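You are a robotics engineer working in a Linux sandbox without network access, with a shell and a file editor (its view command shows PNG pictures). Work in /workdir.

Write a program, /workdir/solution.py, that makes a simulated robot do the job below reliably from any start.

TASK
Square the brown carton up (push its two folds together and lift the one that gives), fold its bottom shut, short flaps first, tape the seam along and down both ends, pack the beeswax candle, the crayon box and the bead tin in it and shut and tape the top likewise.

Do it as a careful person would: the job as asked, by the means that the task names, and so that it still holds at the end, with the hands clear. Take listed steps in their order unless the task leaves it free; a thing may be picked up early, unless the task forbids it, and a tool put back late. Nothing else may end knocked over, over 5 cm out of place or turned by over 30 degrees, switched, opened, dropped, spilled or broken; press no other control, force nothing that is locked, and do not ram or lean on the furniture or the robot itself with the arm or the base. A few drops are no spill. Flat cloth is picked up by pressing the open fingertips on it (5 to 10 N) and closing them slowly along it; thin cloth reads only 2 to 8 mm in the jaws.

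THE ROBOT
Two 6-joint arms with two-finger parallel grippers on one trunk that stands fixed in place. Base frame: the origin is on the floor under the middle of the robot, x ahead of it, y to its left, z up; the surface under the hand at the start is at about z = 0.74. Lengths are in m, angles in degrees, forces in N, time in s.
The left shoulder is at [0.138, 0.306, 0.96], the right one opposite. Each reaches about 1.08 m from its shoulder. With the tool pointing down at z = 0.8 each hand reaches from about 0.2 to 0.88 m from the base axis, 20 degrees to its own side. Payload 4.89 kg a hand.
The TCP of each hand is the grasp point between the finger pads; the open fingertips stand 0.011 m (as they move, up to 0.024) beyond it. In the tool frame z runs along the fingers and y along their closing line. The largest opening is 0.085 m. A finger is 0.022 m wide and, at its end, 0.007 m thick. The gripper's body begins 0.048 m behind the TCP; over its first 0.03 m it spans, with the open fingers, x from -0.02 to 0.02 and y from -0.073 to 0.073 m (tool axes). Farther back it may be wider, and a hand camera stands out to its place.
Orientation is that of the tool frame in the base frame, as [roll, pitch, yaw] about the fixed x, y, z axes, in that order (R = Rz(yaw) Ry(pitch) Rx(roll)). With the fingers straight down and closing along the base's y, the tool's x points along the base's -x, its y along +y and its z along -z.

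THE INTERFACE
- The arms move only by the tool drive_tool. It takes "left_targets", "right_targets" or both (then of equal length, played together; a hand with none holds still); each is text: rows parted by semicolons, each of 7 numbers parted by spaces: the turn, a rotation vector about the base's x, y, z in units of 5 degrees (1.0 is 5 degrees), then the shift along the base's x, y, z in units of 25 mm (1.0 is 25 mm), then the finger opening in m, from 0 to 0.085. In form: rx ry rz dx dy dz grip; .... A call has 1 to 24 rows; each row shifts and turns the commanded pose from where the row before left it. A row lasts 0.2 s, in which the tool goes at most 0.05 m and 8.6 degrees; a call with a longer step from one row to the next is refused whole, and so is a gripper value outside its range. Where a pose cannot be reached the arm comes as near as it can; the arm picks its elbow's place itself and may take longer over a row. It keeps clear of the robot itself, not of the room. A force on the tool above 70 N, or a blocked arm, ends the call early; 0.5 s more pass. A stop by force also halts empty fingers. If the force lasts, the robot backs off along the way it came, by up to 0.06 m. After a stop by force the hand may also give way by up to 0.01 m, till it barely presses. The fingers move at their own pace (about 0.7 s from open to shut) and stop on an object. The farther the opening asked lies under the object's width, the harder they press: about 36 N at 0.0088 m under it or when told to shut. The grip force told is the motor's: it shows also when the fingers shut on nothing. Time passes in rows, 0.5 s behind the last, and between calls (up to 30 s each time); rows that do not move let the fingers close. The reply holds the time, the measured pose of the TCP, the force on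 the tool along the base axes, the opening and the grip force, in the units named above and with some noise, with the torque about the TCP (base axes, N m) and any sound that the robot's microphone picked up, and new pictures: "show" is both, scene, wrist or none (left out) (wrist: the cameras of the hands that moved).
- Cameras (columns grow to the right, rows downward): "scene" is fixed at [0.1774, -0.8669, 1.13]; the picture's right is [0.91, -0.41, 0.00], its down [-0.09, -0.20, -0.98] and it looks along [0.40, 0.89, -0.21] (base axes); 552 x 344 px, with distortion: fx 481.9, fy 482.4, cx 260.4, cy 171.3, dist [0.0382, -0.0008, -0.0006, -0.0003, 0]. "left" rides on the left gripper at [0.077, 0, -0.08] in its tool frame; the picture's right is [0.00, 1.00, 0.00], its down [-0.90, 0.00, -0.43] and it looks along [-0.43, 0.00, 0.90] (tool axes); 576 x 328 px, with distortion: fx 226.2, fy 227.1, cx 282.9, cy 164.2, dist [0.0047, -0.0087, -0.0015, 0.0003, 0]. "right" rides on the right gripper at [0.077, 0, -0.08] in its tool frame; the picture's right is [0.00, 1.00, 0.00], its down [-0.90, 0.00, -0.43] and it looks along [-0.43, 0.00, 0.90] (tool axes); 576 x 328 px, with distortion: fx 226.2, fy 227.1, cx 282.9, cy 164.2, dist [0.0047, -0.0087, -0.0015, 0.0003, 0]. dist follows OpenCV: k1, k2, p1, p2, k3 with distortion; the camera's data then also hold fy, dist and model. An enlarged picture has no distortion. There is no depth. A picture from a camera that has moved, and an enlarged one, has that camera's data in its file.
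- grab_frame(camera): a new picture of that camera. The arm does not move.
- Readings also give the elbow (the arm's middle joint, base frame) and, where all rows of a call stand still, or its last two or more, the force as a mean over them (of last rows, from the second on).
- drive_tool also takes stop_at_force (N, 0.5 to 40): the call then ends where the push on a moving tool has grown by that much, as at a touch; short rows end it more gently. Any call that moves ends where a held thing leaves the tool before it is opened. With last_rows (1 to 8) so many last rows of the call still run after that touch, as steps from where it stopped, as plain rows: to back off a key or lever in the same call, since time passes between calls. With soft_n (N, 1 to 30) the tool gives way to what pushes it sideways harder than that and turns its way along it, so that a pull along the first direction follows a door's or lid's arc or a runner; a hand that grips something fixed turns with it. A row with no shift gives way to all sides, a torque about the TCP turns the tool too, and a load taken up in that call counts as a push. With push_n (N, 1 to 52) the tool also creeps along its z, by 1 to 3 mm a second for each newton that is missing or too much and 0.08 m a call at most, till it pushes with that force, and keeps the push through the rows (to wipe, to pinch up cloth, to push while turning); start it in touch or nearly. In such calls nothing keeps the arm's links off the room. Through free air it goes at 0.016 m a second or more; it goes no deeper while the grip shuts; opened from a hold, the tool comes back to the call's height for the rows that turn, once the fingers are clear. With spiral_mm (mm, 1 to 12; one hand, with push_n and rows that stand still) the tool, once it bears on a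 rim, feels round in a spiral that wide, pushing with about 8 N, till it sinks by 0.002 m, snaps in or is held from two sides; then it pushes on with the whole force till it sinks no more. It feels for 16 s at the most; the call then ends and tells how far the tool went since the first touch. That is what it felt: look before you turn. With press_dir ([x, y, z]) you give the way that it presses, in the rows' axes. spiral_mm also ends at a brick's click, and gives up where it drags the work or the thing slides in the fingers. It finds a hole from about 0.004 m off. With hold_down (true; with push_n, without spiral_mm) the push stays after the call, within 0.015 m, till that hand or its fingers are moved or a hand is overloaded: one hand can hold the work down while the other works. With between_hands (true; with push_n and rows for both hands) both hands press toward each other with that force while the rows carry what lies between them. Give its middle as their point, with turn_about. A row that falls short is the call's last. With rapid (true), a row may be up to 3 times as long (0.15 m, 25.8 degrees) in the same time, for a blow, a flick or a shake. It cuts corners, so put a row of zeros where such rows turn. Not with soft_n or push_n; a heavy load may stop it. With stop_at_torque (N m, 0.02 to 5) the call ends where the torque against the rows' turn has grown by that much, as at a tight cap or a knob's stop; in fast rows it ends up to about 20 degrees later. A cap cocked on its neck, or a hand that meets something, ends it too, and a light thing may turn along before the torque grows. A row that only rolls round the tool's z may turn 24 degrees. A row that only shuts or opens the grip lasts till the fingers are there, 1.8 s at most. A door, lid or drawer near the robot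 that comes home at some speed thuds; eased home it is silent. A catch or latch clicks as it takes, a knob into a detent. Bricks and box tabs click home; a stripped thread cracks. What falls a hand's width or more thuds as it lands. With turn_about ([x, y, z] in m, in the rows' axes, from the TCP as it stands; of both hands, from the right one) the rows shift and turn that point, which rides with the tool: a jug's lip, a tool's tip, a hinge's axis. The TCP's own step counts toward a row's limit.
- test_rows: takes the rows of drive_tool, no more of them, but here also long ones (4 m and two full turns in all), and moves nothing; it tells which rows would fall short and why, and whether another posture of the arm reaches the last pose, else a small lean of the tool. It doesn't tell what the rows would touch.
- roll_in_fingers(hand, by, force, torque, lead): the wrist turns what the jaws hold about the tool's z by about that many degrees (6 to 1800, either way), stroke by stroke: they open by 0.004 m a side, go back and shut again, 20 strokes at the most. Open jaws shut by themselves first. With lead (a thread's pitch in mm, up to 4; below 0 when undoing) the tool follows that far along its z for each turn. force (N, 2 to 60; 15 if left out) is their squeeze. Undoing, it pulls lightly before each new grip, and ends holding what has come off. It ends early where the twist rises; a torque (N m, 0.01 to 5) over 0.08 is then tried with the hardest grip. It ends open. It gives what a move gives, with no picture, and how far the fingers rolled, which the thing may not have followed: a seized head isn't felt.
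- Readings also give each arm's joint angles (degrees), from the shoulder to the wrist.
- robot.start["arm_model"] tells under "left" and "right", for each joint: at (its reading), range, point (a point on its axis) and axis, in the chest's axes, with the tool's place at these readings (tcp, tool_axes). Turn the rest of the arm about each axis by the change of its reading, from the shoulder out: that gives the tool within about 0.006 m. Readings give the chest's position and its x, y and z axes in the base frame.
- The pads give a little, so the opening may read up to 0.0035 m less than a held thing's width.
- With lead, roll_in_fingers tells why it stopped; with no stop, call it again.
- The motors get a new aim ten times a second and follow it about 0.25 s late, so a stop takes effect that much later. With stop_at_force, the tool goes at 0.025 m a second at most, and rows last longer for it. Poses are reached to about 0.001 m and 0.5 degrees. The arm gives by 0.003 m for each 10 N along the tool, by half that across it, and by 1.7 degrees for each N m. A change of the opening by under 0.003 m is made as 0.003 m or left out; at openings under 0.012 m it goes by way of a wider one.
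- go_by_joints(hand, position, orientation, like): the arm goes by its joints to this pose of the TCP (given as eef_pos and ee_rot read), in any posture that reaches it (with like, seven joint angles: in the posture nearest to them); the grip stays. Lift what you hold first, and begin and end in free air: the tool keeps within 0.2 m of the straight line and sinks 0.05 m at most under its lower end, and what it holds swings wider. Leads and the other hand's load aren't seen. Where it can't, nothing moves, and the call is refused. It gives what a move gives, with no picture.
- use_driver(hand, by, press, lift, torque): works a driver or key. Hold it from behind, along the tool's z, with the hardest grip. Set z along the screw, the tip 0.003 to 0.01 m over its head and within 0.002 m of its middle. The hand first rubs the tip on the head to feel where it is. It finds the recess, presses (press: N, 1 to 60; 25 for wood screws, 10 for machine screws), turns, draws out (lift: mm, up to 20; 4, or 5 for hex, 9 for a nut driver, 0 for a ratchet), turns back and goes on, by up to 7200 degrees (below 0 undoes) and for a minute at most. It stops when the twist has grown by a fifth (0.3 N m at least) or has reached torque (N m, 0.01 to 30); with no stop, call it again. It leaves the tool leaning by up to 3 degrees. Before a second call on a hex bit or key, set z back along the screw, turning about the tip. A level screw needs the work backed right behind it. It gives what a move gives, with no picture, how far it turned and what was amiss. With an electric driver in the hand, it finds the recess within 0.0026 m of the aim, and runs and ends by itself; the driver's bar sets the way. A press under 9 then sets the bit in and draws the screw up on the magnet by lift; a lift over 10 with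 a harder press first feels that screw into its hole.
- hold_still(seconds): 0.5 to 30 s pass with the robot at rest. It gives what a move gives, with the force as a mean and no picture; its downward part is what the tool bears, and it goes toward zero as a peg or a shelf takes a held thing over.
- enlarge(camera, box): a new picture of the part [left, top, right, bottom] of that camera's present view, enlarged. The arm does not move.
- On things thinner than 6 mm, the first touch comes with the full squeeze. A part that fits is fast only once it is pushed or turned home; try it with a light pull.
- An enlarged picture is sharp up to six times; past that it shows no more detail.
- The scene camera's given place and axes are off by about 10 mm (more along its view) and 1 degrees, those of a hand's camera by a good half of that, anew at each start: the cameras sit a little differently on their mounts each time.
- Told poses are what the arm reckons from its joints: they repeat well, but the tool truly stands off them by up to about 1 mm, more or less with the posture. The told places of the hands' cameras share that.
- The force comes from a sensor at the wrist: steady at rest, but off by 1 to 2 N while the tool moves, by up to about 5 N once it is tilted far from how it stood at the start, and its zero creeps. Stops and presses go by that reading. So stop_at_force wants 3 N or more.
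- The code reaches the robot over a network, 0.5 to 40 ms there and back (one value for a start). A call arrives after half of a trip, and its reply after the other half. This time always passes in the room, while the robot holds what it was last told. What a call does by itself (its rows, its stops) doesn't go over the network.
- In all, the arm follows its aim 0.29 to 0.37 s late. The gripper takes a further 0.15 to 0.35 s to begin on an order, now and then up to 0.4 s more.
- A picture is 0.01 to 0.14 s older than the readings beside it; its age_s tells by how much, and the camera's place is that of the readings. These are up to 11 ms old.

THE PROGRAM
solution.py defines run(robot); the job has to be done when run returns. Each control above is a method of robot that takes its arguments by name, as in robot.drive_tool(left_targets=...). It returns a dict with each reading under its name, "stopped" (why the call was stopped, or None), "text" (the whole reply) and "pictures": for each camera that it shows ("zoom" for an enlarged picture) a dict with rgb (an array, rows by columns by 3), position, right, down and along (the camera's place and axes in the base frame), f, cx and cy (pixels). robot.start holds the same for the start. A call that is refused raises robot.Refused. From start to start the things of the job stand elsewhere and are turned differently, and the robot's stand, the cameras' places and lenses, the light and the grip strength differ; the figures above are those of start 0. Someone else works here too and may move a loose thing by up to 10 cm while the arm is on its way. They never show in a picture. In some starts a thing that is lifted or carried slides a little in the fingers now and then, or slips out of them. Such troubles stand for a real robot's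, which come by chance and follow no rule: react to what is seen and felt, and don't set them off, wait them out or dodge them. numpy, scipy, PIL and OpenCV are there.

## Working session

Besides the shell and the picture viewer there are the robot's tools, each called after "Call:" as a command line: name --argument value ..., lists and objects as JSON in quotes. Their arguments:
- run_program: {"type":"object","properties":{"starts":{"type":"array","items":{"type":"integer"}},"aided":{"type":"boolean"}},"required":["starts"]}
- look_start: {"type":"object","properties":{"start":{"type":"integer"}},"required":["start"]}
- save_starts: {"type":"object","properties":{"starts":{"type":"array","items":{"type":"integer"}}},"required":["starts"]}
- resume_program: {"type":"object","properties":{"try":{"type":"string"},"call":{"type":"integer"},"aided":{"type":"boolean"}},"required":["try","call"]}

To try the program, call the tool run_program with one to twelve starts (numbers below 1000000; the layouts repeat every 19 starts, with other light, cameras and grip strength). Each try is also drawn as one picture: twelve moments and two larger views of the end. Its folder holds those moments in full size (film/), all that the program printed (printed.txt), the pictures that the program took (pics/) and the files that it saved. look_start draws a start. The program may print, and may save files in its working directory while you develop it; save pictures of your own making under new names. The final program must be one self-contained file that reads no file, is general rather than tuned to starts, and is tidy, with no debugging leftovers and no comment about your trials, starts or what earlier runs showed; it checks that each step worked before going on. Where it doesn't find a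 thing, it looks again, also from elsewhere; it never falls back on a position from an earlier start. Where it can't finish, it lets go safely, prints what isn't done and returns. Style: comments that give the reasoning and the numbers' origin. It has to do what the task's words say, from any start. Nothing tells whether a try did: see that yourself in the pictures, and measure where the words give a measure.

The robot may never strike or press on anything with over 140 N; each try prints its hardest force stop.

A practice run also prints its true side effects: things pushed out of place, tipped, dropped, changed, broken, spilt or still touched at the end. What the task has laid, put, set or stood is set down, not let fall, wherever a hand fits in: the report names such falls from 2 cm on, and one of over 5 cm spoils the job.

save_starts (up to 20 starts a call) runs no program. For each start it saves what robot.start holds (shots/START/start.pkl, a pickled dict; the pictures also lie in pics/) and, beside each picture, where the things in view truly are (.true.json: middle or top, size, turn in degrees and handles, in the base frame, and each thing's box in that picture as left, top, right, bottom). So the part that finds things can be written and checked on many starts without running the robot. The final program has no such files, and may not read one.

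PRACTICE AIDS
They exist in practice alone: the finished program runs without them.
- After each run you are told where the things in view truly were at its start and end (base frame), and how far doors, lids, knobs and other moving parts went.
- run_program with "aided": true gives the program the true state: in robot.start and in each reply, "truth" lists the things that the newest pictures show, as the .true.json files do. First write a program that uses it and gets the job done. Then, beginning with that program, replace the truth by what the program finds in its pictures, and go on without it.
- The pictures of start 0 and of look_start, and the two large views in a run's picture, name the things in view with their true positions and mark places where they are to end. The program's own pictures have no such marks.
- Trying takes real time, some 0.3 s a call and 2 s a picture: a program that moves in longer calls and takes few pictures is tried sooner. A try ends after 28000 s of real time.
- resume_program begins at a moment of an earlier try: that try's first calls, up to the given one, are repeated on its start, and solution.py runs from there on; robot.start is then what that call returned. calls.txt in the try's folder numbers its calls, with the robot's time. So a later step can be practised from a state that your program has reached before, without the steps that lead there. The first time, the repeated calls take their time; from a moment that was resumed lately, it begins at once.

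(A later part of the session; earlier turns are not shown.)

```bash
cd /workdir && ls && wc -l src/*.py dev/hook.py && cat mk.sh res.sh
```

```text
__pycache__
dev
gam.py
m.png
m2.png
m_right.png
m_scene.png
mk.sh
mont.py
pics
res.sh
runs
shots
solution.py
src
start0
summ.py
   90 src/a_geom.py
  176 src/b_arm.py
  235 src/c_vision.py
  102 src/d_things.py
   81 src/e_look.py
  101 src/f_room.py
  116 src/g_poses.py
  114 src/h_strokes.py
  450 src/i_job.py
   84 dev/hook.py
 1549 total
#!/bin/bash
cd /workdir; cat src/*.py "$@" > solution.py; python -m py_compile solution.py
#!/bin/bash
# res.sh try call [statefile|-] experiment.py : builds solution.py for a resume
cd /workdir
python - "$@" > dev/_state.py <<'PY'
import sys,pickle,zlib,base64,glob,os
t,n,f=sys.argv[1:4]
if f=='-':
    c=[(int(p.split('_')[-1][:-4]),p) for p in glob.glob(f'runs/{t}/state_*.pkz')]; c=[x for x in c if x[0]<=int(n)]
    f=max(c)[1] if c else f'runs/{t}/survey.pkl'
if f.endswith('pkz'): b=open(f,'rb').read()
else:
    d=pickle.load(open(f,'rb')); b=zlib.compress(pickle.dumps({k:d[k] for k in('job','room','cams')}))
print(f'FIRST={n}\nSTATE="{base64.b64encode(b).decode()}"'); print('state from',f,file=sys.stderr)
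PY
./mk.sh dev/hook.py dev/_state.py "${@:4}"
```

```bash
cd /workdir && cat src/a_geom.py src/b_arm.py
```

```text
import itertools
import re

import cv2
import numpy as np
from scipy.optimize import least_squares
from scipy.spatial.transform import Rotation

X, Y, Z = np.eye(3)
TABLE = 0.74            # height of the work surface, from the robot's description
HANDS = ('left', 'right')


class Failed(Exception):
    """A step that could not be finished."""


class Missed(Failed):
    """A thing that was not felt where it was seen."""


class OutOfReach(Failed):
    """A hand that has fallen short of its goal."""


def unit(v):
    v = np.asarray(v, float)
    return v / np.linalg.norm(v)


def cos(deg):
    return np.cos(np.radians(deg))


def sin(deg):
    return np.sin(np.radians(deg))


def wrap(deg):
    return (deg + 180) % 360 - 180


def heading(v):
    return np.degrees(np.arctan2(v[1], v[0]))


def level(deg):
    """The level unit vector with this heading."""
    return np.array([cos(deg), sin(deg), 0.0])


def turn(axis, deg):
    return Rotation.from_rotvec(unit(axis) * np.radians(deg)).as_matrix()


def ramp(x, low, high):
    return np.clip((x - low) / (high - low), 0, 1)


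def tool(z, x):
    """Tool orientation with the fingers along z and the camera's side towards x."""
    z = unit(z)
    x = unit(x - z * (x @ z))
    return np.column_stack([x, np.cross(z, x), z])


def leaning(towards, deg):
    """Fingers down, their tips swung by deg to a level direction; the camera is on the other side."""
    return tool(sin(deg) * towards - cos(deg) * Z, -towards)


def placed(pose, points):
    """Points of a thing that stands at pose = (x, y, heading), in the base frame."""
    c, s = cos(pose[2]), sin(pose[2])
    return np.asarray(points) @ np.array([[c, s, 0], [-s, c, 0], [0, 0, 1]]) + [pose[0], pose[1], TABLE]


def all_placed(poses, points):
    """The same for many poses at once."""
    turns = Rotation.from_euler('z', poses[:, 2:], degrees=True).as_matrix()
    return np.einsum('fij,nj->fni', turns, points) + (poses * [1, 1, 0] + TABLE * Z)[:, None]


def box(xs, ys, zs):
    return np.array(list(itertools.product(xs, ys, zs)), float)


def drum(x, y, radius, zs):
    return np.array([[x + radius * cos(a), y + radius * sin(a), z] for a in range(0, 360, 10) for z in zs])


# ---------------------------------------------------------------- the arms
# Link lengths, offsets and joint ranges are those of robot.start['arm_model'].

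SIDE = {'left': 1, 'right': -1}
BASE = {hand: np.array([0.06, 0.42 * side, 0.96]) for hand, side in SIDE.items()}


def tip(opening):
    """How far the fingertips stand beyond the TCP; they swing forward as they shut."""
    return np.interp(opening, (0, 0.03, 0.05, 0.07, 0.085), (0.024, 0.0235, 0.021, 0.016, 0.011))


def posture(hand, p, R):
    """The arm at a tool pose, or at a stack of them.

    Returns how many degrees it keeps from its joints' ends, from full stretch and from a straight
    wrist (below 0: out of reach), the last joint's angle, and ten points along the arm from the wrist back.
    """
    def dot(a, b):
        return (a * b).sum(axis=-1)

    def flat_unit(angle):
        return np.stack([np.cos(angle), np.sin(angle), 0 * angle], axis=-1)

    side, x, z = -SIDE[hand], R[..., 0], R[..., 2]
    wrist = p - 0.242 * z
    w = wrist - BASE[hand]
    radius = np.hypot(w[..., 0], w[..., 1])
    pan = np.arctan2(w[..., 1], w[..., 0]) - side * np.arcsin(0.134 / np.maximum(radius, 0.134))
    out, across = flat_unit(pan), flat_unit(pan + np.pi / 2)
    link = np.cross(z, across) + 1e-9
    link /= np.linalg.norm(link, axis=-1, keepdims=True)
    r, h = dot(w - 0.1 * link, out), (w - 0.1 * link)[..., 2]
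    bend = (r * r + h * h - 0.425 ** 2 - 0.392 ** 2) / (2 * 0.425 * 0.392)
    elbow = np.arccos(np.clip(bend, -1, 1))
    shoulder = np.arctan2(r, h) - np.arctan2(0.392 * np.sin(elbow), 0.425 + 0.392 * np.cos(elbow))
    pitch = (np.degrees(shoulder + elbow - np.arctan2(-link[..., 2], dot(link, out))) + 76) % 360 - 76
    swing = np.degrees(np.arccos(np.clip(side * dot(z, across), -1, 1)))
    roll = np.degrees(np.arctan2(dot(np.cross(x, link), z), -dot(link, x)))
    elbow = np.degrees(elbow) - 100 * np.maximum(bend - 1, 0)
    spare = np.min([elbow - 10, 2 * (158 - elbow), 400 * (radius - 0.17), pitch + 60, 267 - pitch,
                    swing - 5, 175 - swing, 172 - np.abs(roll)], axis=0)
    offset, upper = side * 0.134 * across, 0.425 * (np.sin(shoulder)[..., None] * out + np.cos(shoulder)[..., None] * Z)
    forearm_end = wrist - 0.1 * link - offset
    balls = [wrist, wrist - 0.1 * link] + [forearm_end + (BASE[hand] + upper - forearm_end) * k for k in (0, 0.3, 0.6)]
    balls += [BASE[hand] + offset + upper * k for k in (1, 0.66, 0.33, 0)] + [BASE[hand] + 0 * upper]
    return spare, roll, np.stack(balls, axis=-2)


def slack(hand, p, R):
    return posture(hand, p, R)[0]


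def between(a, b, share):
    rotation = Rotation.from_matrix(b[1] @ a[1].T).as_rotvec()
    return a[0] + (b[0] - a[0]) * share, Rotation.from_rotvec(rotation * share).as_matrix() @ a[1]


def apart(a, b):
    """Distance and angle between two poses."""
    return np.linalg.norm(b[0] - a[0]), np.degrees(Rotation.from_matrix(b[1] @ a[1].T).magnitude())


def even_way(hand, a, b):
    """Rows on the straight way from a to b along which the last joint turns evenly, not through its end."""
    first, last = (posture(hand, *pose[:2])[1] for pose in (a, b))
    axis = np.cross(a[1][:, 2], b[1][:, 2])
    swing = np.degrees(np.arctan2(np.linalg.norm(axis), a[1][:, 2] @ b[1][:, 2]))
    way = [a]
    for share in np.arange(1, 13) / 12:
        p, R = a[0] + (b[0] - a[0]) * share, turn(axis + 1e-12, swing * share) @ a[1]
        way.append((p, R @ turn(Z, first + (last - first) * share - posture(hand, p, R)[1])))
    steps = np.cumsum([0] + [max(d / 0.045, angle / 8, 1e-6) for d, angle in map(apart, way, way[1:])])
    marks = np.interp(np.linspace(0, steps[-1], int(steps[-1] * 1.05) + 2)[1:-1], steps, range(13))
    return [(*between(way[int(m)], way[int(m) + 1], m % 1), b[2]) for m in marks] + [b]


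class Arms:
    """Moves the hands through goals (position, orientation, opening) given in the base frame."""

    def __init__(self, robot):
        self.robot, self.reading = robot, robot.start
        self.aim = {hand: (*self.pose(hand), 0.085) for hand in HANDS}

    def pose(self, hand):
        return (np.array(self.reading[hand + '_eef_pos']),
                Rotation.from_euler('xyz', self.reading[hand + '_ee_rot'], degrees=True).as_matrix())

    def force(self, hand):
        return np.array(self.reading[hand + '_ft_force'])

    def width(self, hand):
        return self.reading[hand + '_gripper_width']

    def take_pose(self, hand):
        self.aim[hand] = (*self.pose(hand), self.aim[hand][2])

    def move(self, speed=0.045, spin=8.0, rest=0, keep_on=True, **named):
        """Take the named hands through their goals in step, at most speed (m) and spin (degrees) a row.

        Other named arguments go to drive_tool. Returns 'touch', 'lost' or None. The robot also takes a
        thing that is merely pressed for one that is held; keep_on goes on when such a thing is left.
        """
        goals = {hand: named.pop(hand) for hand in HANDS if hand in named}
        goals = {hand: g if isinstance(g, list) else [g] for hand, g in goals.items()}
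        count = max(map(len, goals.values()))
        left = [{hand: g[min(k, len(g) - 1)] for hand, g in goals.items()} for k in range(count)]
        left += left[-1:] * rest
        while left:
            rows, now = [], {hand: self.aim[hand] for hand in goals}
            for k, goal in enumerate(left):
                steps = max(max(d / speed, angle / spin) for d, angle in (apart(now[h], goal[h]) for h in goals))
                steps = max(1, int(np.ceil(steps - 1e-6)))
                rows += [(k + (i == steps), {h: (*between(now[h], goal[h], i / steps), goal[h][2]) for h in goals})
                         for i in range(1, steps + 1)]
                now = goal
            rows = rows[:24]
            stopped = self.drive([row for _, row in rows], named)
            if not stopped:
                left = left[rows[-1][0]:]
            elif 'as much as was asked' in stopped:
                return 'touch'
            elif 'left the tool' not in stopped:
                raise Failed(stopped)
            elif not keep_on:
                return 'lost'
            else:
                row = re.search(r'row (\d+)', stopped)
                left = left[min(rows[int(row[1]) - 1 if row else -1][0], len(left) - 1):]

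    def drive(self, rows, options):
        texts = {}
        for hand in rows[0]:
            lines = []
            for row in rows:
                (p0, R0, _), (p, R, opening) = self.aim[hand], row[hand]
                step = np.r_[np.degrees(Rotation.from_matrix(R @ R0.T).as_rotvec()) / 5, (p - p0) / 0.025, opening]
                lines.append(' '.join(f'{v:.5f}' for v in step))
                self.aim[hand] = row[hand]
            texts[hand + '_targets'] = '; '.join(lines)
        self.reading = self.robot.drive_tool(**texts, **options)
        if self.reading['stopped']:         # a stop sets both hands' aims to where they are
            for hand in HANDS:
                self.take_pose(hand)
            return self.reading['stopped']
        short = [hand for hand in rows[0] if hand + ' hand out of reach' in self.reading['text'] and self.off_aim(hand)]
        for hand in short:
            self.take_pose(hand)
        if short:
            raise OutOfReach(f'the {short[0]} hand does not reach its goal')

    def off_aim(self, hand):
        distance, angle = apart(self.pose(hand), self.aim[hand])
        return distance > 0.004 or angle > 1.5

    def travel(self, keep_on=True, **goals):
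        """Take the hands through free air, where they may have to turn far.

        An arm that gives way to the other one falls short, and goes on from there.
        """
        for attempts_left in (2, 1, 0):
            try:
                return self.move(keep_on=keep_on, **{hand: even_way(hand, self.aim[hand], goals[hand]) for hand in goals})
            except OutOfReach:
                if not attempts_left:
                    raise

    def set_opening(self, hand, opening):
        self.move(**{hand: (*self.aim[hand][:2], opening)}, rest=1)

    def rise(self, hand, by, speed=0.03, **options):
        """Go straight up, or as far up as the arm reaches."""
        p, R, opening = self.aim[hand]
        by = max(np.linspace(by, 0, 12), key=lambda h: min(slack(hand, p + h * Z, R), 4))
        return self.move(speed, **{hand: (p + by * Z, R, opening)}, **options)
```

```bash
cd /workdir && cat src/c_vision.py src/d_things.py
```

```text
# ---------------------------------------------------------------- pictures

class Camera:
    """A hand camera: its white balance, and where it truly sits on its mount.

    The told place is off by several mm. Features that pictures from different poses share must
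    lie on rays that meet, and that fixes the six numbers of the error.
    """
    SPREAD = np.array([0.006, 0.006, 0.012, 0.012, 0.012, 0.012])   # expected error, m and rad

    def __init__(self, picture):
        self.error = np.zeros(6)
        self.features, self.pairs = [], []
        # The table fills much of the first picture; its red and blue are 0.82 and 0.87 of its green.
        rgb = cv2.GaussianBlur(picture['rgb'].astype(np.float32), (0, 0), 1) + 8
        red, green, blue = rgb.transpose(2, 0, 1)
        table = (green > 1.1 * red) & (green > blue) & (green > 60)
        self.gains = np.ones(3, np.float32)
        if table.mean() > 0.03:
            self.gains[::2] = 0.82 / np.median((red / green)[table]), 0.87 / np.median((blue / green)[table])

    def calibrate(self, view):
        grey = view.rgb.mean(axis=2)
        grey = np.uint8(np.clip(grey * 140 / np.median(grey), 0, 255))
        sift = cv2.SIFT_create(2500, contrastThreshold=0.015, enable_precise_upscale=True)
        points, marks = sift.detectAndCompute(grey, np.uint8(view.free))
        if len(points) < 10:
            return
        rays = np.array([[*p.pt, 1] for p in points]) @ np.linalg.inv(view.lens).T
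        rays /= np.linalg.norm(rays, axis=1, keepdims=True)
        marks = np.sqrt(marks / marks.sum(axis=1, keepdims=True))
        for other, other_rays, other_marks in self.features:
            same = [(a.queryIdx, a.trainIdx) for a, b in cv2.BFMatcher().knnMatch(marks, other_marks, k=2)
                    if a.distance < 0.8 * b.distance]
            if same and np.linalg.norm(view.told[0] - other.told[0]) > 0.04:
                i, j = np.array(same).T
                self.pairs.append((view, rays[i], other, other_rays[j]))
        self.features.append((view, rays, marks))
        if not self.pairs:
            return
        for gate in (12, 5, 2, 1.2):                                 # pixels
            good = np.abs(self.misses(self.error)) < gate
            self.error = least_squares(
                lambda e: np.r_[self.misses(e)[good] / 0.3, e / self.SPREAD],    # 0.3 px of noise
                self.error, loss='cauchy', f_scale=gate, x_scale=self.SPREAD).x

    def misses(self, error):
        """By how many pixels the two rays to each shared feature pass each other."""
        out = []
        for a, rays_a, b, rays_b in self.pairs:
            (pa, axes_a), (pb, axes_b) = a.pose(error), b.pose(error)
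            ra, rb, base = rays_a @ axes_a.T, rays_b @ axes_b.T, pb - pa
            scale = np.sqrt((np.cross(base, ra) ** 2 + np.cross(base, rb) ** 2).sum(axis=1))
            out.append(np.cross(ra, rb) @ base / scale * a.lens[0, 0])
        return np.concatenate(out)


class View:
    """One picture, freed of distortion and colour cast, with its colours sorted into classes."""

    def __init__(self, picture, camera):
        self.camera = camera
        self.told = np.array(picture['position']), np.column_stack([picture[k] for k in ('right', 'down', 'along')])
        self.lens = np.array([[picture['f'], 0, picture['cx']],
                              [0, picture.get('fy', picture['f']), picture['cy']], [0, 0, 1]])
        rgb = picture['rgb'].astype(np.float32)
        free = np.ones(rgb.shape[:2], np.float32)
        if picture.get('dist') is not None:
            rgb, free = (cv2.undistort(m, self.lens, np.array(picture['dist'], float)) for m in (rgb, free))
        self.rgb = rgb * camera.gains
        # The camera's own fingers come into the picture from below, no farther than 6 degrees
        # under its axis; there, whatever is near to black is taken for them.
        soft = cv2.GaussianBlur(self.rgb, (0, 0), 0.8)
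        self.light = np.percentile(soft[..., 1], 75)
        below = np.arange(len(rgb))[:, None] > picture['cy'] + 0.09 * picture['f']
        grey = np.ptp(soft, axis=2) < 0.15 * self.light
        own = below & grey & (soft.max(axis=2) < 0.42 * self.light)
        own = cv2.morphologyEx(np.uint8(own), cv2.MORPH_OPEN, np.ones((5, 5), np.uint8))
        self.free = (cv2.dilate(own, np.ones((17, 17), np.uint8)) == 0) & (free > 0.99)
        # Classes by the logarithms of red and blue over green, which shade leaves nearly as they are.
        r, g, b = np.log(soft + 8).transpose(2, 0, 1)
        u, v, bright = r - g, b - g, soft[..., 1] / self.light
        self.colour = {
            'green': ramp(-u, 0.05, 0.14) * ramp(-v, -0.03, 0.05),
            'tan': ramp(u, 0.05, 0.15) * ramp(-v, 0.1, 0.2) * ramp(-u, -0.7, -0.55),
            'blue': ramp(v - u, 0.2, 0.35) * ramp(-u, 0.04, 0.1) * ramp(v, 0.05, 0.15),
            'purple': ramp(v, 0.1, 0.2) * ramp(u, 0.03, 0.1) * ramp(v - u, -0.03, 0.03),
            'red': ramp(u, 0.55, 0.75) * ramp(0.6 * u - np.abs(v), 0, 0.1),
            'yellow': ramp(-v - 1.6 * u, 0.05, 0.3) * ramp(u, 0.03, 0.1) * ramp(bright, 0.45, 0.7),
            'white': ramp(-np.hypot(u, v), -0.16, -0.1) * ramp(bright, 0.6, 0.8),
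        }

    def pose(self, error=None):
        error = self.camera.error if error is None else error
        place, axes = self.told
        return place + axes @ error[:3], axes @ Rotation.from_rotvec(error[3:]).as_matrix()

    def project(self, points):
        place, axes = self.pose()
        seen = (np.asarray(points) - place) @ axes @ self.lens.T
        return seen[..., :2] / np.maximum(seen[..., 2:], 0.005)

    def read(self, layer, pixels):
        """A layer's values at these pixels (rows by columns by 2), zero outside the picture."""
        pixels = np.clip(pixels, -9, 9999).astype(np.float32)
        return cv2.remap(layer.astype(np.float32), pixels, None, cv2.INTER_LINEAR)


STEP = 0.005    # cell size of the plans in which things are sought


def plan(views, height, middle, half, colours):
    """The colours that the views show on a level plane: 1 there, -1 not there, 0 unseen."""
    offsets = np.arange(-half, half + STEP / 2, STEP)
    x, y = np.meshgrid(middle[0] + offsets, middle[1] + offsets)
    cells = np.dstack([x, y, np.full_like(x, TABLE + height)])
    total, layers = 1e-3, dict.fromkeys(colours, 0)
    for view in views:
        pixels = view.project(cells)
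        weight = view.read(view.free, pixels) * (0.4 / np.linalg.norm(cells - view.pose()[0], axis=2)) ** 4
        total = total + weight
        for name in layers:
            layers[name] = layers[name] + weight * (2 * view.read(view.colour[name], pixels) - 1)
    return cells, {name: np.float32(layer / total) for name, layer in layers.items()}


def search(views, thing, middle, radius, headings):
    """The pose at which the plan looks most like the thing's patches of colour, and how well (0 to 1)."""
    cells, layers = plan(views, thing.top, middle, radius + thing.reach, {p[0] for p in thing.patches})
    n = int(thing.reach / STEP)
    x, y = np.meshgrid(*[np.arange(-n, n + 1) * STEP] * 2)
    within = np.linalg.norm(cells[..., :2] - middle[:2], axis=2) <= radius
    best = -np.inf, None
    for angle in headings:
        u, v = cos(angle) * x + sin(angle) * y, cos(angle) * y - sin(angle) * x
        score = 0
        for colour, weight, shape in thing.patches:
            mask = np.float32(shape(u, v))
            score = score + weight * cv2.filter2D(layers[colour], -1, mask / mask.sum())
        score = np.where(within, score, -1)
        at = np.unravel_index(score.argmax(), score.shape)
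        if score[at] > best[0]:
            best = score[at], np.array([*cells[at][:2], angle])
    return best[1], best[0]


def outline(view, solids):
    """Points on the outline that convex solids make in a view, as (corner, corner, share, solid)."""
    corners = [view.project(s) for s in solids]
    hulls = [cv2.convexHull(np.float32(c), returnPoints=False)[:, 0] for c in corners]
    first = np.cumsum([0] + [len(s) for s in solids])
    rows = []
    for k, hull in enumerate(hulls):
        for a, b in zip(hull, np.roll(hull, -1)):
            n = int(np.clip(np.linalg.norm(corners[k][a] - corners[k][b]) / 4, 1, 100))
            rows += [(first[k] + a, first[k] + b, (i + 0.5) / n, k) for i in range(n)]
    a, b, share, solid = np.array(rows).T
    a, b, solid, share = a.astype(int), b.astype(int), solid.astype(int), share[:, None]
    points = np.concatenate(solids)
    pixels, along = view.project(points[a] * (1 - share) + points[b] * share), np.concatenate(corners)
    along = along[b] - along[a]
    outward = along[:, ::-1] * [1, -1] / np.maximum(np.linalg.norm(along, axis=1, keepdims=True), 1e-9)
    covered = np.zeros(view.free.shape, np.uint8)
    for c, hull in zip(corners, hulls):
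        cv2.fillConvexPoly(covered, np.int32(np.clip(c[hull], -1e5, 1e5) * 16), 1, shift=4)
    keep = view.read(covered, (pixels + 2.5 * outward)[None])[0] < 0.5
    for side in (-3, 3):
        keep &= view.read(view.free, (pixels + side * outward)[None])[0] > 0.99
    return a[keep], b[keep], share[keep], solid[keep], pixels[keep], outward[keep]


def sweep(views, model, numbers, radius):
    """The numbers with that place and heading at which a model's outline best parts tan from other colours."""
    solids, middle = [s for s, _ in model(numbers)], np.array([*numbers[:2], 0])
    offsets = np.arange(-radius, radius + 0.005, 0.01)
    moves = box(offsets, offsets, range(-30, 31, 6))
    turns = Rotation.from_euler('z', moves[:, 2:], degrees=True).as_matrix()
    points, score = np.concatenate(solids) - middle, -np.linalg.norm(moves * [1, 1, 0.002], axis=1)
    for view in views:
        a, b, share, _, _, outward = (column[::3] for column in outline(view, solids))
        if len(a):
            edge = points[a] * (1 - share) + points[b] * share
            pixels = view.project(np.einsum('fij,nj->fni', turns, edge) + (middle + moves * [1, 1, 0])[:, None])
            inside, outside = (view.read(view.colour['tan'], pixels + side * outward) for side in (-6, 6))
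            score = score + ((inside - outside) * view.read(view.free, pixels + 6 * outward)).sum(axis=1)
    return np.r_[numbers[:3] + moves[score.argmax()], numbers[3:]]


def fit(views, model, start, spread, reaches=(10, 6, 3, 2)):
    """Move a model till its outline lies on the edges in the views.

    model(numbers) gives convex solids, each with the mix of red, green and blue that is higher
    inside it than around it. spread tells how far each number may well be off at the start.
    Returns the numbers, the share of the outline that is confirmed, and what doubt is left.
    """
    numbers, spread = np.array(start, float), np.array(spread, float)
    mixes = [tuple(mix) for _, mix in model(numbers)]
    layers = [{mix: cv2.GaussianBlur(v.rgb @ np.float32(mix), (0, 0), 0.8) / v.light for mix in set(mixes)}
              for v in views]
    for reach in reaches:
        solids, edges = [s for s, _ in model(numbers)], []
        steps = np.arange(-reach - 1, reach + 1.01, 0.25)
        for view, layer in zip(views, layers):
            a, b, share, solid, pixels, outward = outline(view, solids)
            if not len(a):
                continue
            across = pixels[:, None] + steps[:, None] * outward[:, None]
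            values = {mix: view.read(layer[mix], across) for mix in layer}
            values = np.array([values[mixes[k]][i] for i, k in enumerate(solid)])
            fall = (values[:, :-8] - values[:, 8:]) * (view.read(view.free, across)[:, 4:-4] > 0.99)
            peak = (fall * np.exp(-0.5 * (steps[4:-4] / reach) ** 2)).argmax(axis=1)
            near = np.abs(np.arange(fall.shape[1]) - peak[:, None]) <= 6
            strength = fall[np.arange(len(peak)), peak]
            mass = np.maximum(fall - 0.7 * strength[:, None], 0) * near + 1e-9
            offset = (mass * steps[4:-4]).sum(axis=1) / mass.sum(axis=1)
            edges.append((view, a, b, share, pixels + offset[:, None] * outward, outward, ramp(strength, 0.03, 0.1)))
        if not edges:
            return numbers, 0.0, spread

        def gaps(trial):
            points = np.concatenate([s for s, _ in model(trial)])
            return np.concatenate([((view.project(points[a] * (1 - share) + points[b] * share) - found)
                                    * outward).sum(axis=1) for view, a, b, share, found, outward, _ in edges])

        weight = np.concatenate([e[-1] for e in edges])
        for _ in range(4):
            gap = gaps(numbers)
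            slopes = np.column_stack([(gaps(numbers + 0.01 * d) - gap) / 0.01 for d in np.diag(spread)])
            trust = weight / (1 + (gap / (0.3 * reach)) ** 2)
            normal = slopes.T @ (trust[:, None] * slopes) + np.eye(len(spread))
            numbers -= spread * np.linalg.solve(normal, slopes.T @ (trust * gap) + (numbers - start) / spread)
    confirmed = np.mean(weight * (np.abs(gaps(numbers)) < 1.5))
    return numbers, confirmed, spread * np.sqrt(np.diag(np.linalg.inv(normal)))


# ---------------------------------------------------------------- the things
# Sizes are in m, in each thing's own frame, with z from the table top.

WARM, COLD, LIGHT = (1, -1, 0), (-0.7, -0.3, 1), (0, 1, 0)      # colour mixes for fit()


def rectangle(x, y, rim=0.0):
    """A rectangle of these half sizes, or else the band of width rim around it."""
    if rim:
        return lambda u, v: rectangle(x + rim, y + rim)(u, v) & ~rectangle(x, y)(u, v)
    return lambda u, v: (np.abs(u) < x) & (np.abs(v) < y)


def ring(inner, outer, x=0.0, y=0.0):
    return lambda u, v: (np.hypot(u - x, v - y) >= inner) & (np.hypot(u - x, v - y) < outer)


class Thing:
    """What a thing looks like: patches of colour at the height of its top, and solids."""

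    def __init__(self, name, top, reach, patches, solids, headings=(0,), width=None):
        self.name, self.top, self.reach, self.width = name, top, reach, width
        self.patches, self.solids, self.headings = patches, solids, headings

    def model(self, pose):
        """A fourth number of the pose, if there is one, is the height that the thing stands on."""
        return [(placed(pose, solid + sum(pose[3:]) * Z), mix) for solid, mix in self.solids]


# The flat carton: x runs from its left fold to its right one. The flaps are 4 mm narrower than the walls.
FLAT = Thing('flat carton', 0.01, 0.25,
             [('tan', 0.6, rectangle(0.18, 0.12)), ('green', 0.4, rectangle(0.19, 0.13, 0.02))],
             [(box((-0.1865, 0.1865), (-0.05, 0.05), (0.001, 0.009)), WARM),
              (box((-0.182, 0.182), (-0.1255, 0.1255), (0.001, 0.011)), WARM)], range(-180, 0, 5))

# The tape gun lies on its side: x runs from the handle's end to the roller, the roll is to the left.
GUN = Thing('tape gun', 0.05, 0.17,
            [('blue', 0.35, ring(0, 0.034, 0.036, 0.011)), ('tan', 0.25, ring(0.04, 0.051, 0.036, 0.011)),
             ('blue', 0.4, lambda u, v: rectangle(0.055, 0.009)(u + 0.092, v + 0.0175))],
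            [(box((-0.153, -0.03), (-0.028, -0.007), (0.012, 0.046)), COLD),
             (drum(0.036, 0.011, 0.038, (0.054,)), COLD)], range(-180, 180, 6), width=0.022)

GUN_BODY = [box((-0.153, 0), (-0.029, -0.006), (0,)), drum(0.036, 0.011, 0.052, (0,)),
            np.r_[drum(0.141, -0.048, 0.013, (0,)), drum(0.06, -0.01, 0.03, (0,))]]       # seen from above

BOARD = 0.008   # thickness of the board that the three things lie on
CANDLE = Thing('beeswax candle', BOARD + 0.035, 0.05,
               [('yellow', 0.5, ring(0, 0.023)), ('yellow', -0.3, ring(0.034, 0.046)), ('tan', -0.2, ring(0.034, 0.046))],
               [(drum(0, 0, 0.025, (0, 0.035)), (0, 1, -1))], width=0.05)
CRAYONS = Thing('crayon box', BOARD + 0.03, 0.07,
                [('white', 0.5, rectangle(0.041, 0.023)), ('white', -0.5, rectangle(0.046, 0.029, 0.012))],
                [(box((-0.0425, 0.0425), (-0.025, 0.025), (0.03,)), LIGHT)], range(0, 180, 6), width=0.05)
TIN = Thing('bead tin', BOARD + 0.03, 0.05,
            [('purple', 0.5, ring(0, 0.025)), ('purple', -0.5, ring(0.036, 0.048))],
            [(drum(0, 0, 0.027, (0, 0.03)), (0, -1, 1))], width=0.054)
GOODS = CANDLE, CRAYONS, TIN


# The leaflet's foot: x points to its back. It is an A3 sheet that leans back by 27 degrees.
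LEAFLET = Thing('leaflet', 0.0, 0.27,
                [('white', 0.5, lambda u, v: rectangle(0.015, 0.205)(u - 0.018, v)),
                 ('white', -0.5, lambda u, v: rectangle(0.015, 0.205, 0.03)(u - 0.018, v) & (u < 0.02))],
                [], range(-80, 81, 4))
FLAT_OUTLINE = np.array([[x, y, 0] for x in np.linspace(-0.1865, 0.1865, 13) for y in np.linspace(-0.1255, 0.1255, 9)
                         if abs(x) > 0.18 or abs(y) > 0.12])


# The carton: its flaps hinge 0.1117 and 0.0767 from its middle and are 0.075 long. The long flaps'
# hinges (the rim) lie 0.101 apart, the short flaps' 4 mm inside that at either end.
HALF_LENGTH, HALF_WIDTH = 0.1117, 0.0767
RIM = {'bottom': 0.177, 'top': 0.103}       # its height when that end is up
FOOT = box((-0.114, 0, 0.114), (-0.0785, 0.0785), (0,))


def standing(end):
    """Model of the carton with this end up: pose, skew, and the left, right, near and far flaps' angles."""
    def model(numbers):
        solids = [box((-0.114, 0.114), (-0.0785, 0.0785), (0.002, RIM[end]))]
        for inward, angle in zip((-Y, Y, X, -X), numbers[4:]):
            out, half, drop = (HALF_WIDTH, 0.107, 0) if inward[1] else (HALF_LENGTH, 0.072, 0.004)
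            axes = [np.cross(Z, inward), sin(angle) * inward + cos(angle) * Z, sin(angle) * Z - cos(angle) * inward]
            solids.append(box((-half, half), (0, 0.075), (-0.0015, 0.002)) @ axes + (RIM[end] - drop) * Z - out * inward)
        return [(placed(numbers, s + s[:, 1:2] * sin(numbers[3]) * X), WARM) for s in solids]
    return model


def lying(far):
    """Model of the carton on a short wall, reaching from 0.126 before its walls' middle to far behind it."""
    def model(numbers):
        solid = box((-0.126, far), (-0.0785, 0.0785), (0.001, 0.226))
        return [(placed(numbers, solid + (solid[:, 2:] - 0.1135) * sin(numbers[3]) * Y), WARM)]
    return model


# For each state of the carton: its model, the height to look at, the model's further numbers, and their spread.
# Lying open it leans over by its own weight; folded long flaps spring back half way.
STATES = {'squared': (lying(0.126), 0.13, [16], [6]), 'on its end': (lying(0.0555), 0.13, [0], [2])}
for _end in RIM:
    STATES[_end + ' open'] = standing(_end), RIM[_end] - 0.02, [0, 0, 0, 0, 0], [3, 5, 5, 5, 5]
    STATES[_end + ' folded'] = standing(_end), RIM[_end] - 0.02, [0, 48, 46, 87, 87], [2, 6, 6, 1, 1]
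    STATES[_end + ' shut'] = standing(_end), RIM[_end] - 0.02, [0, 90, 90, 90, 90], [2, 1, 1, 1, 1]
```

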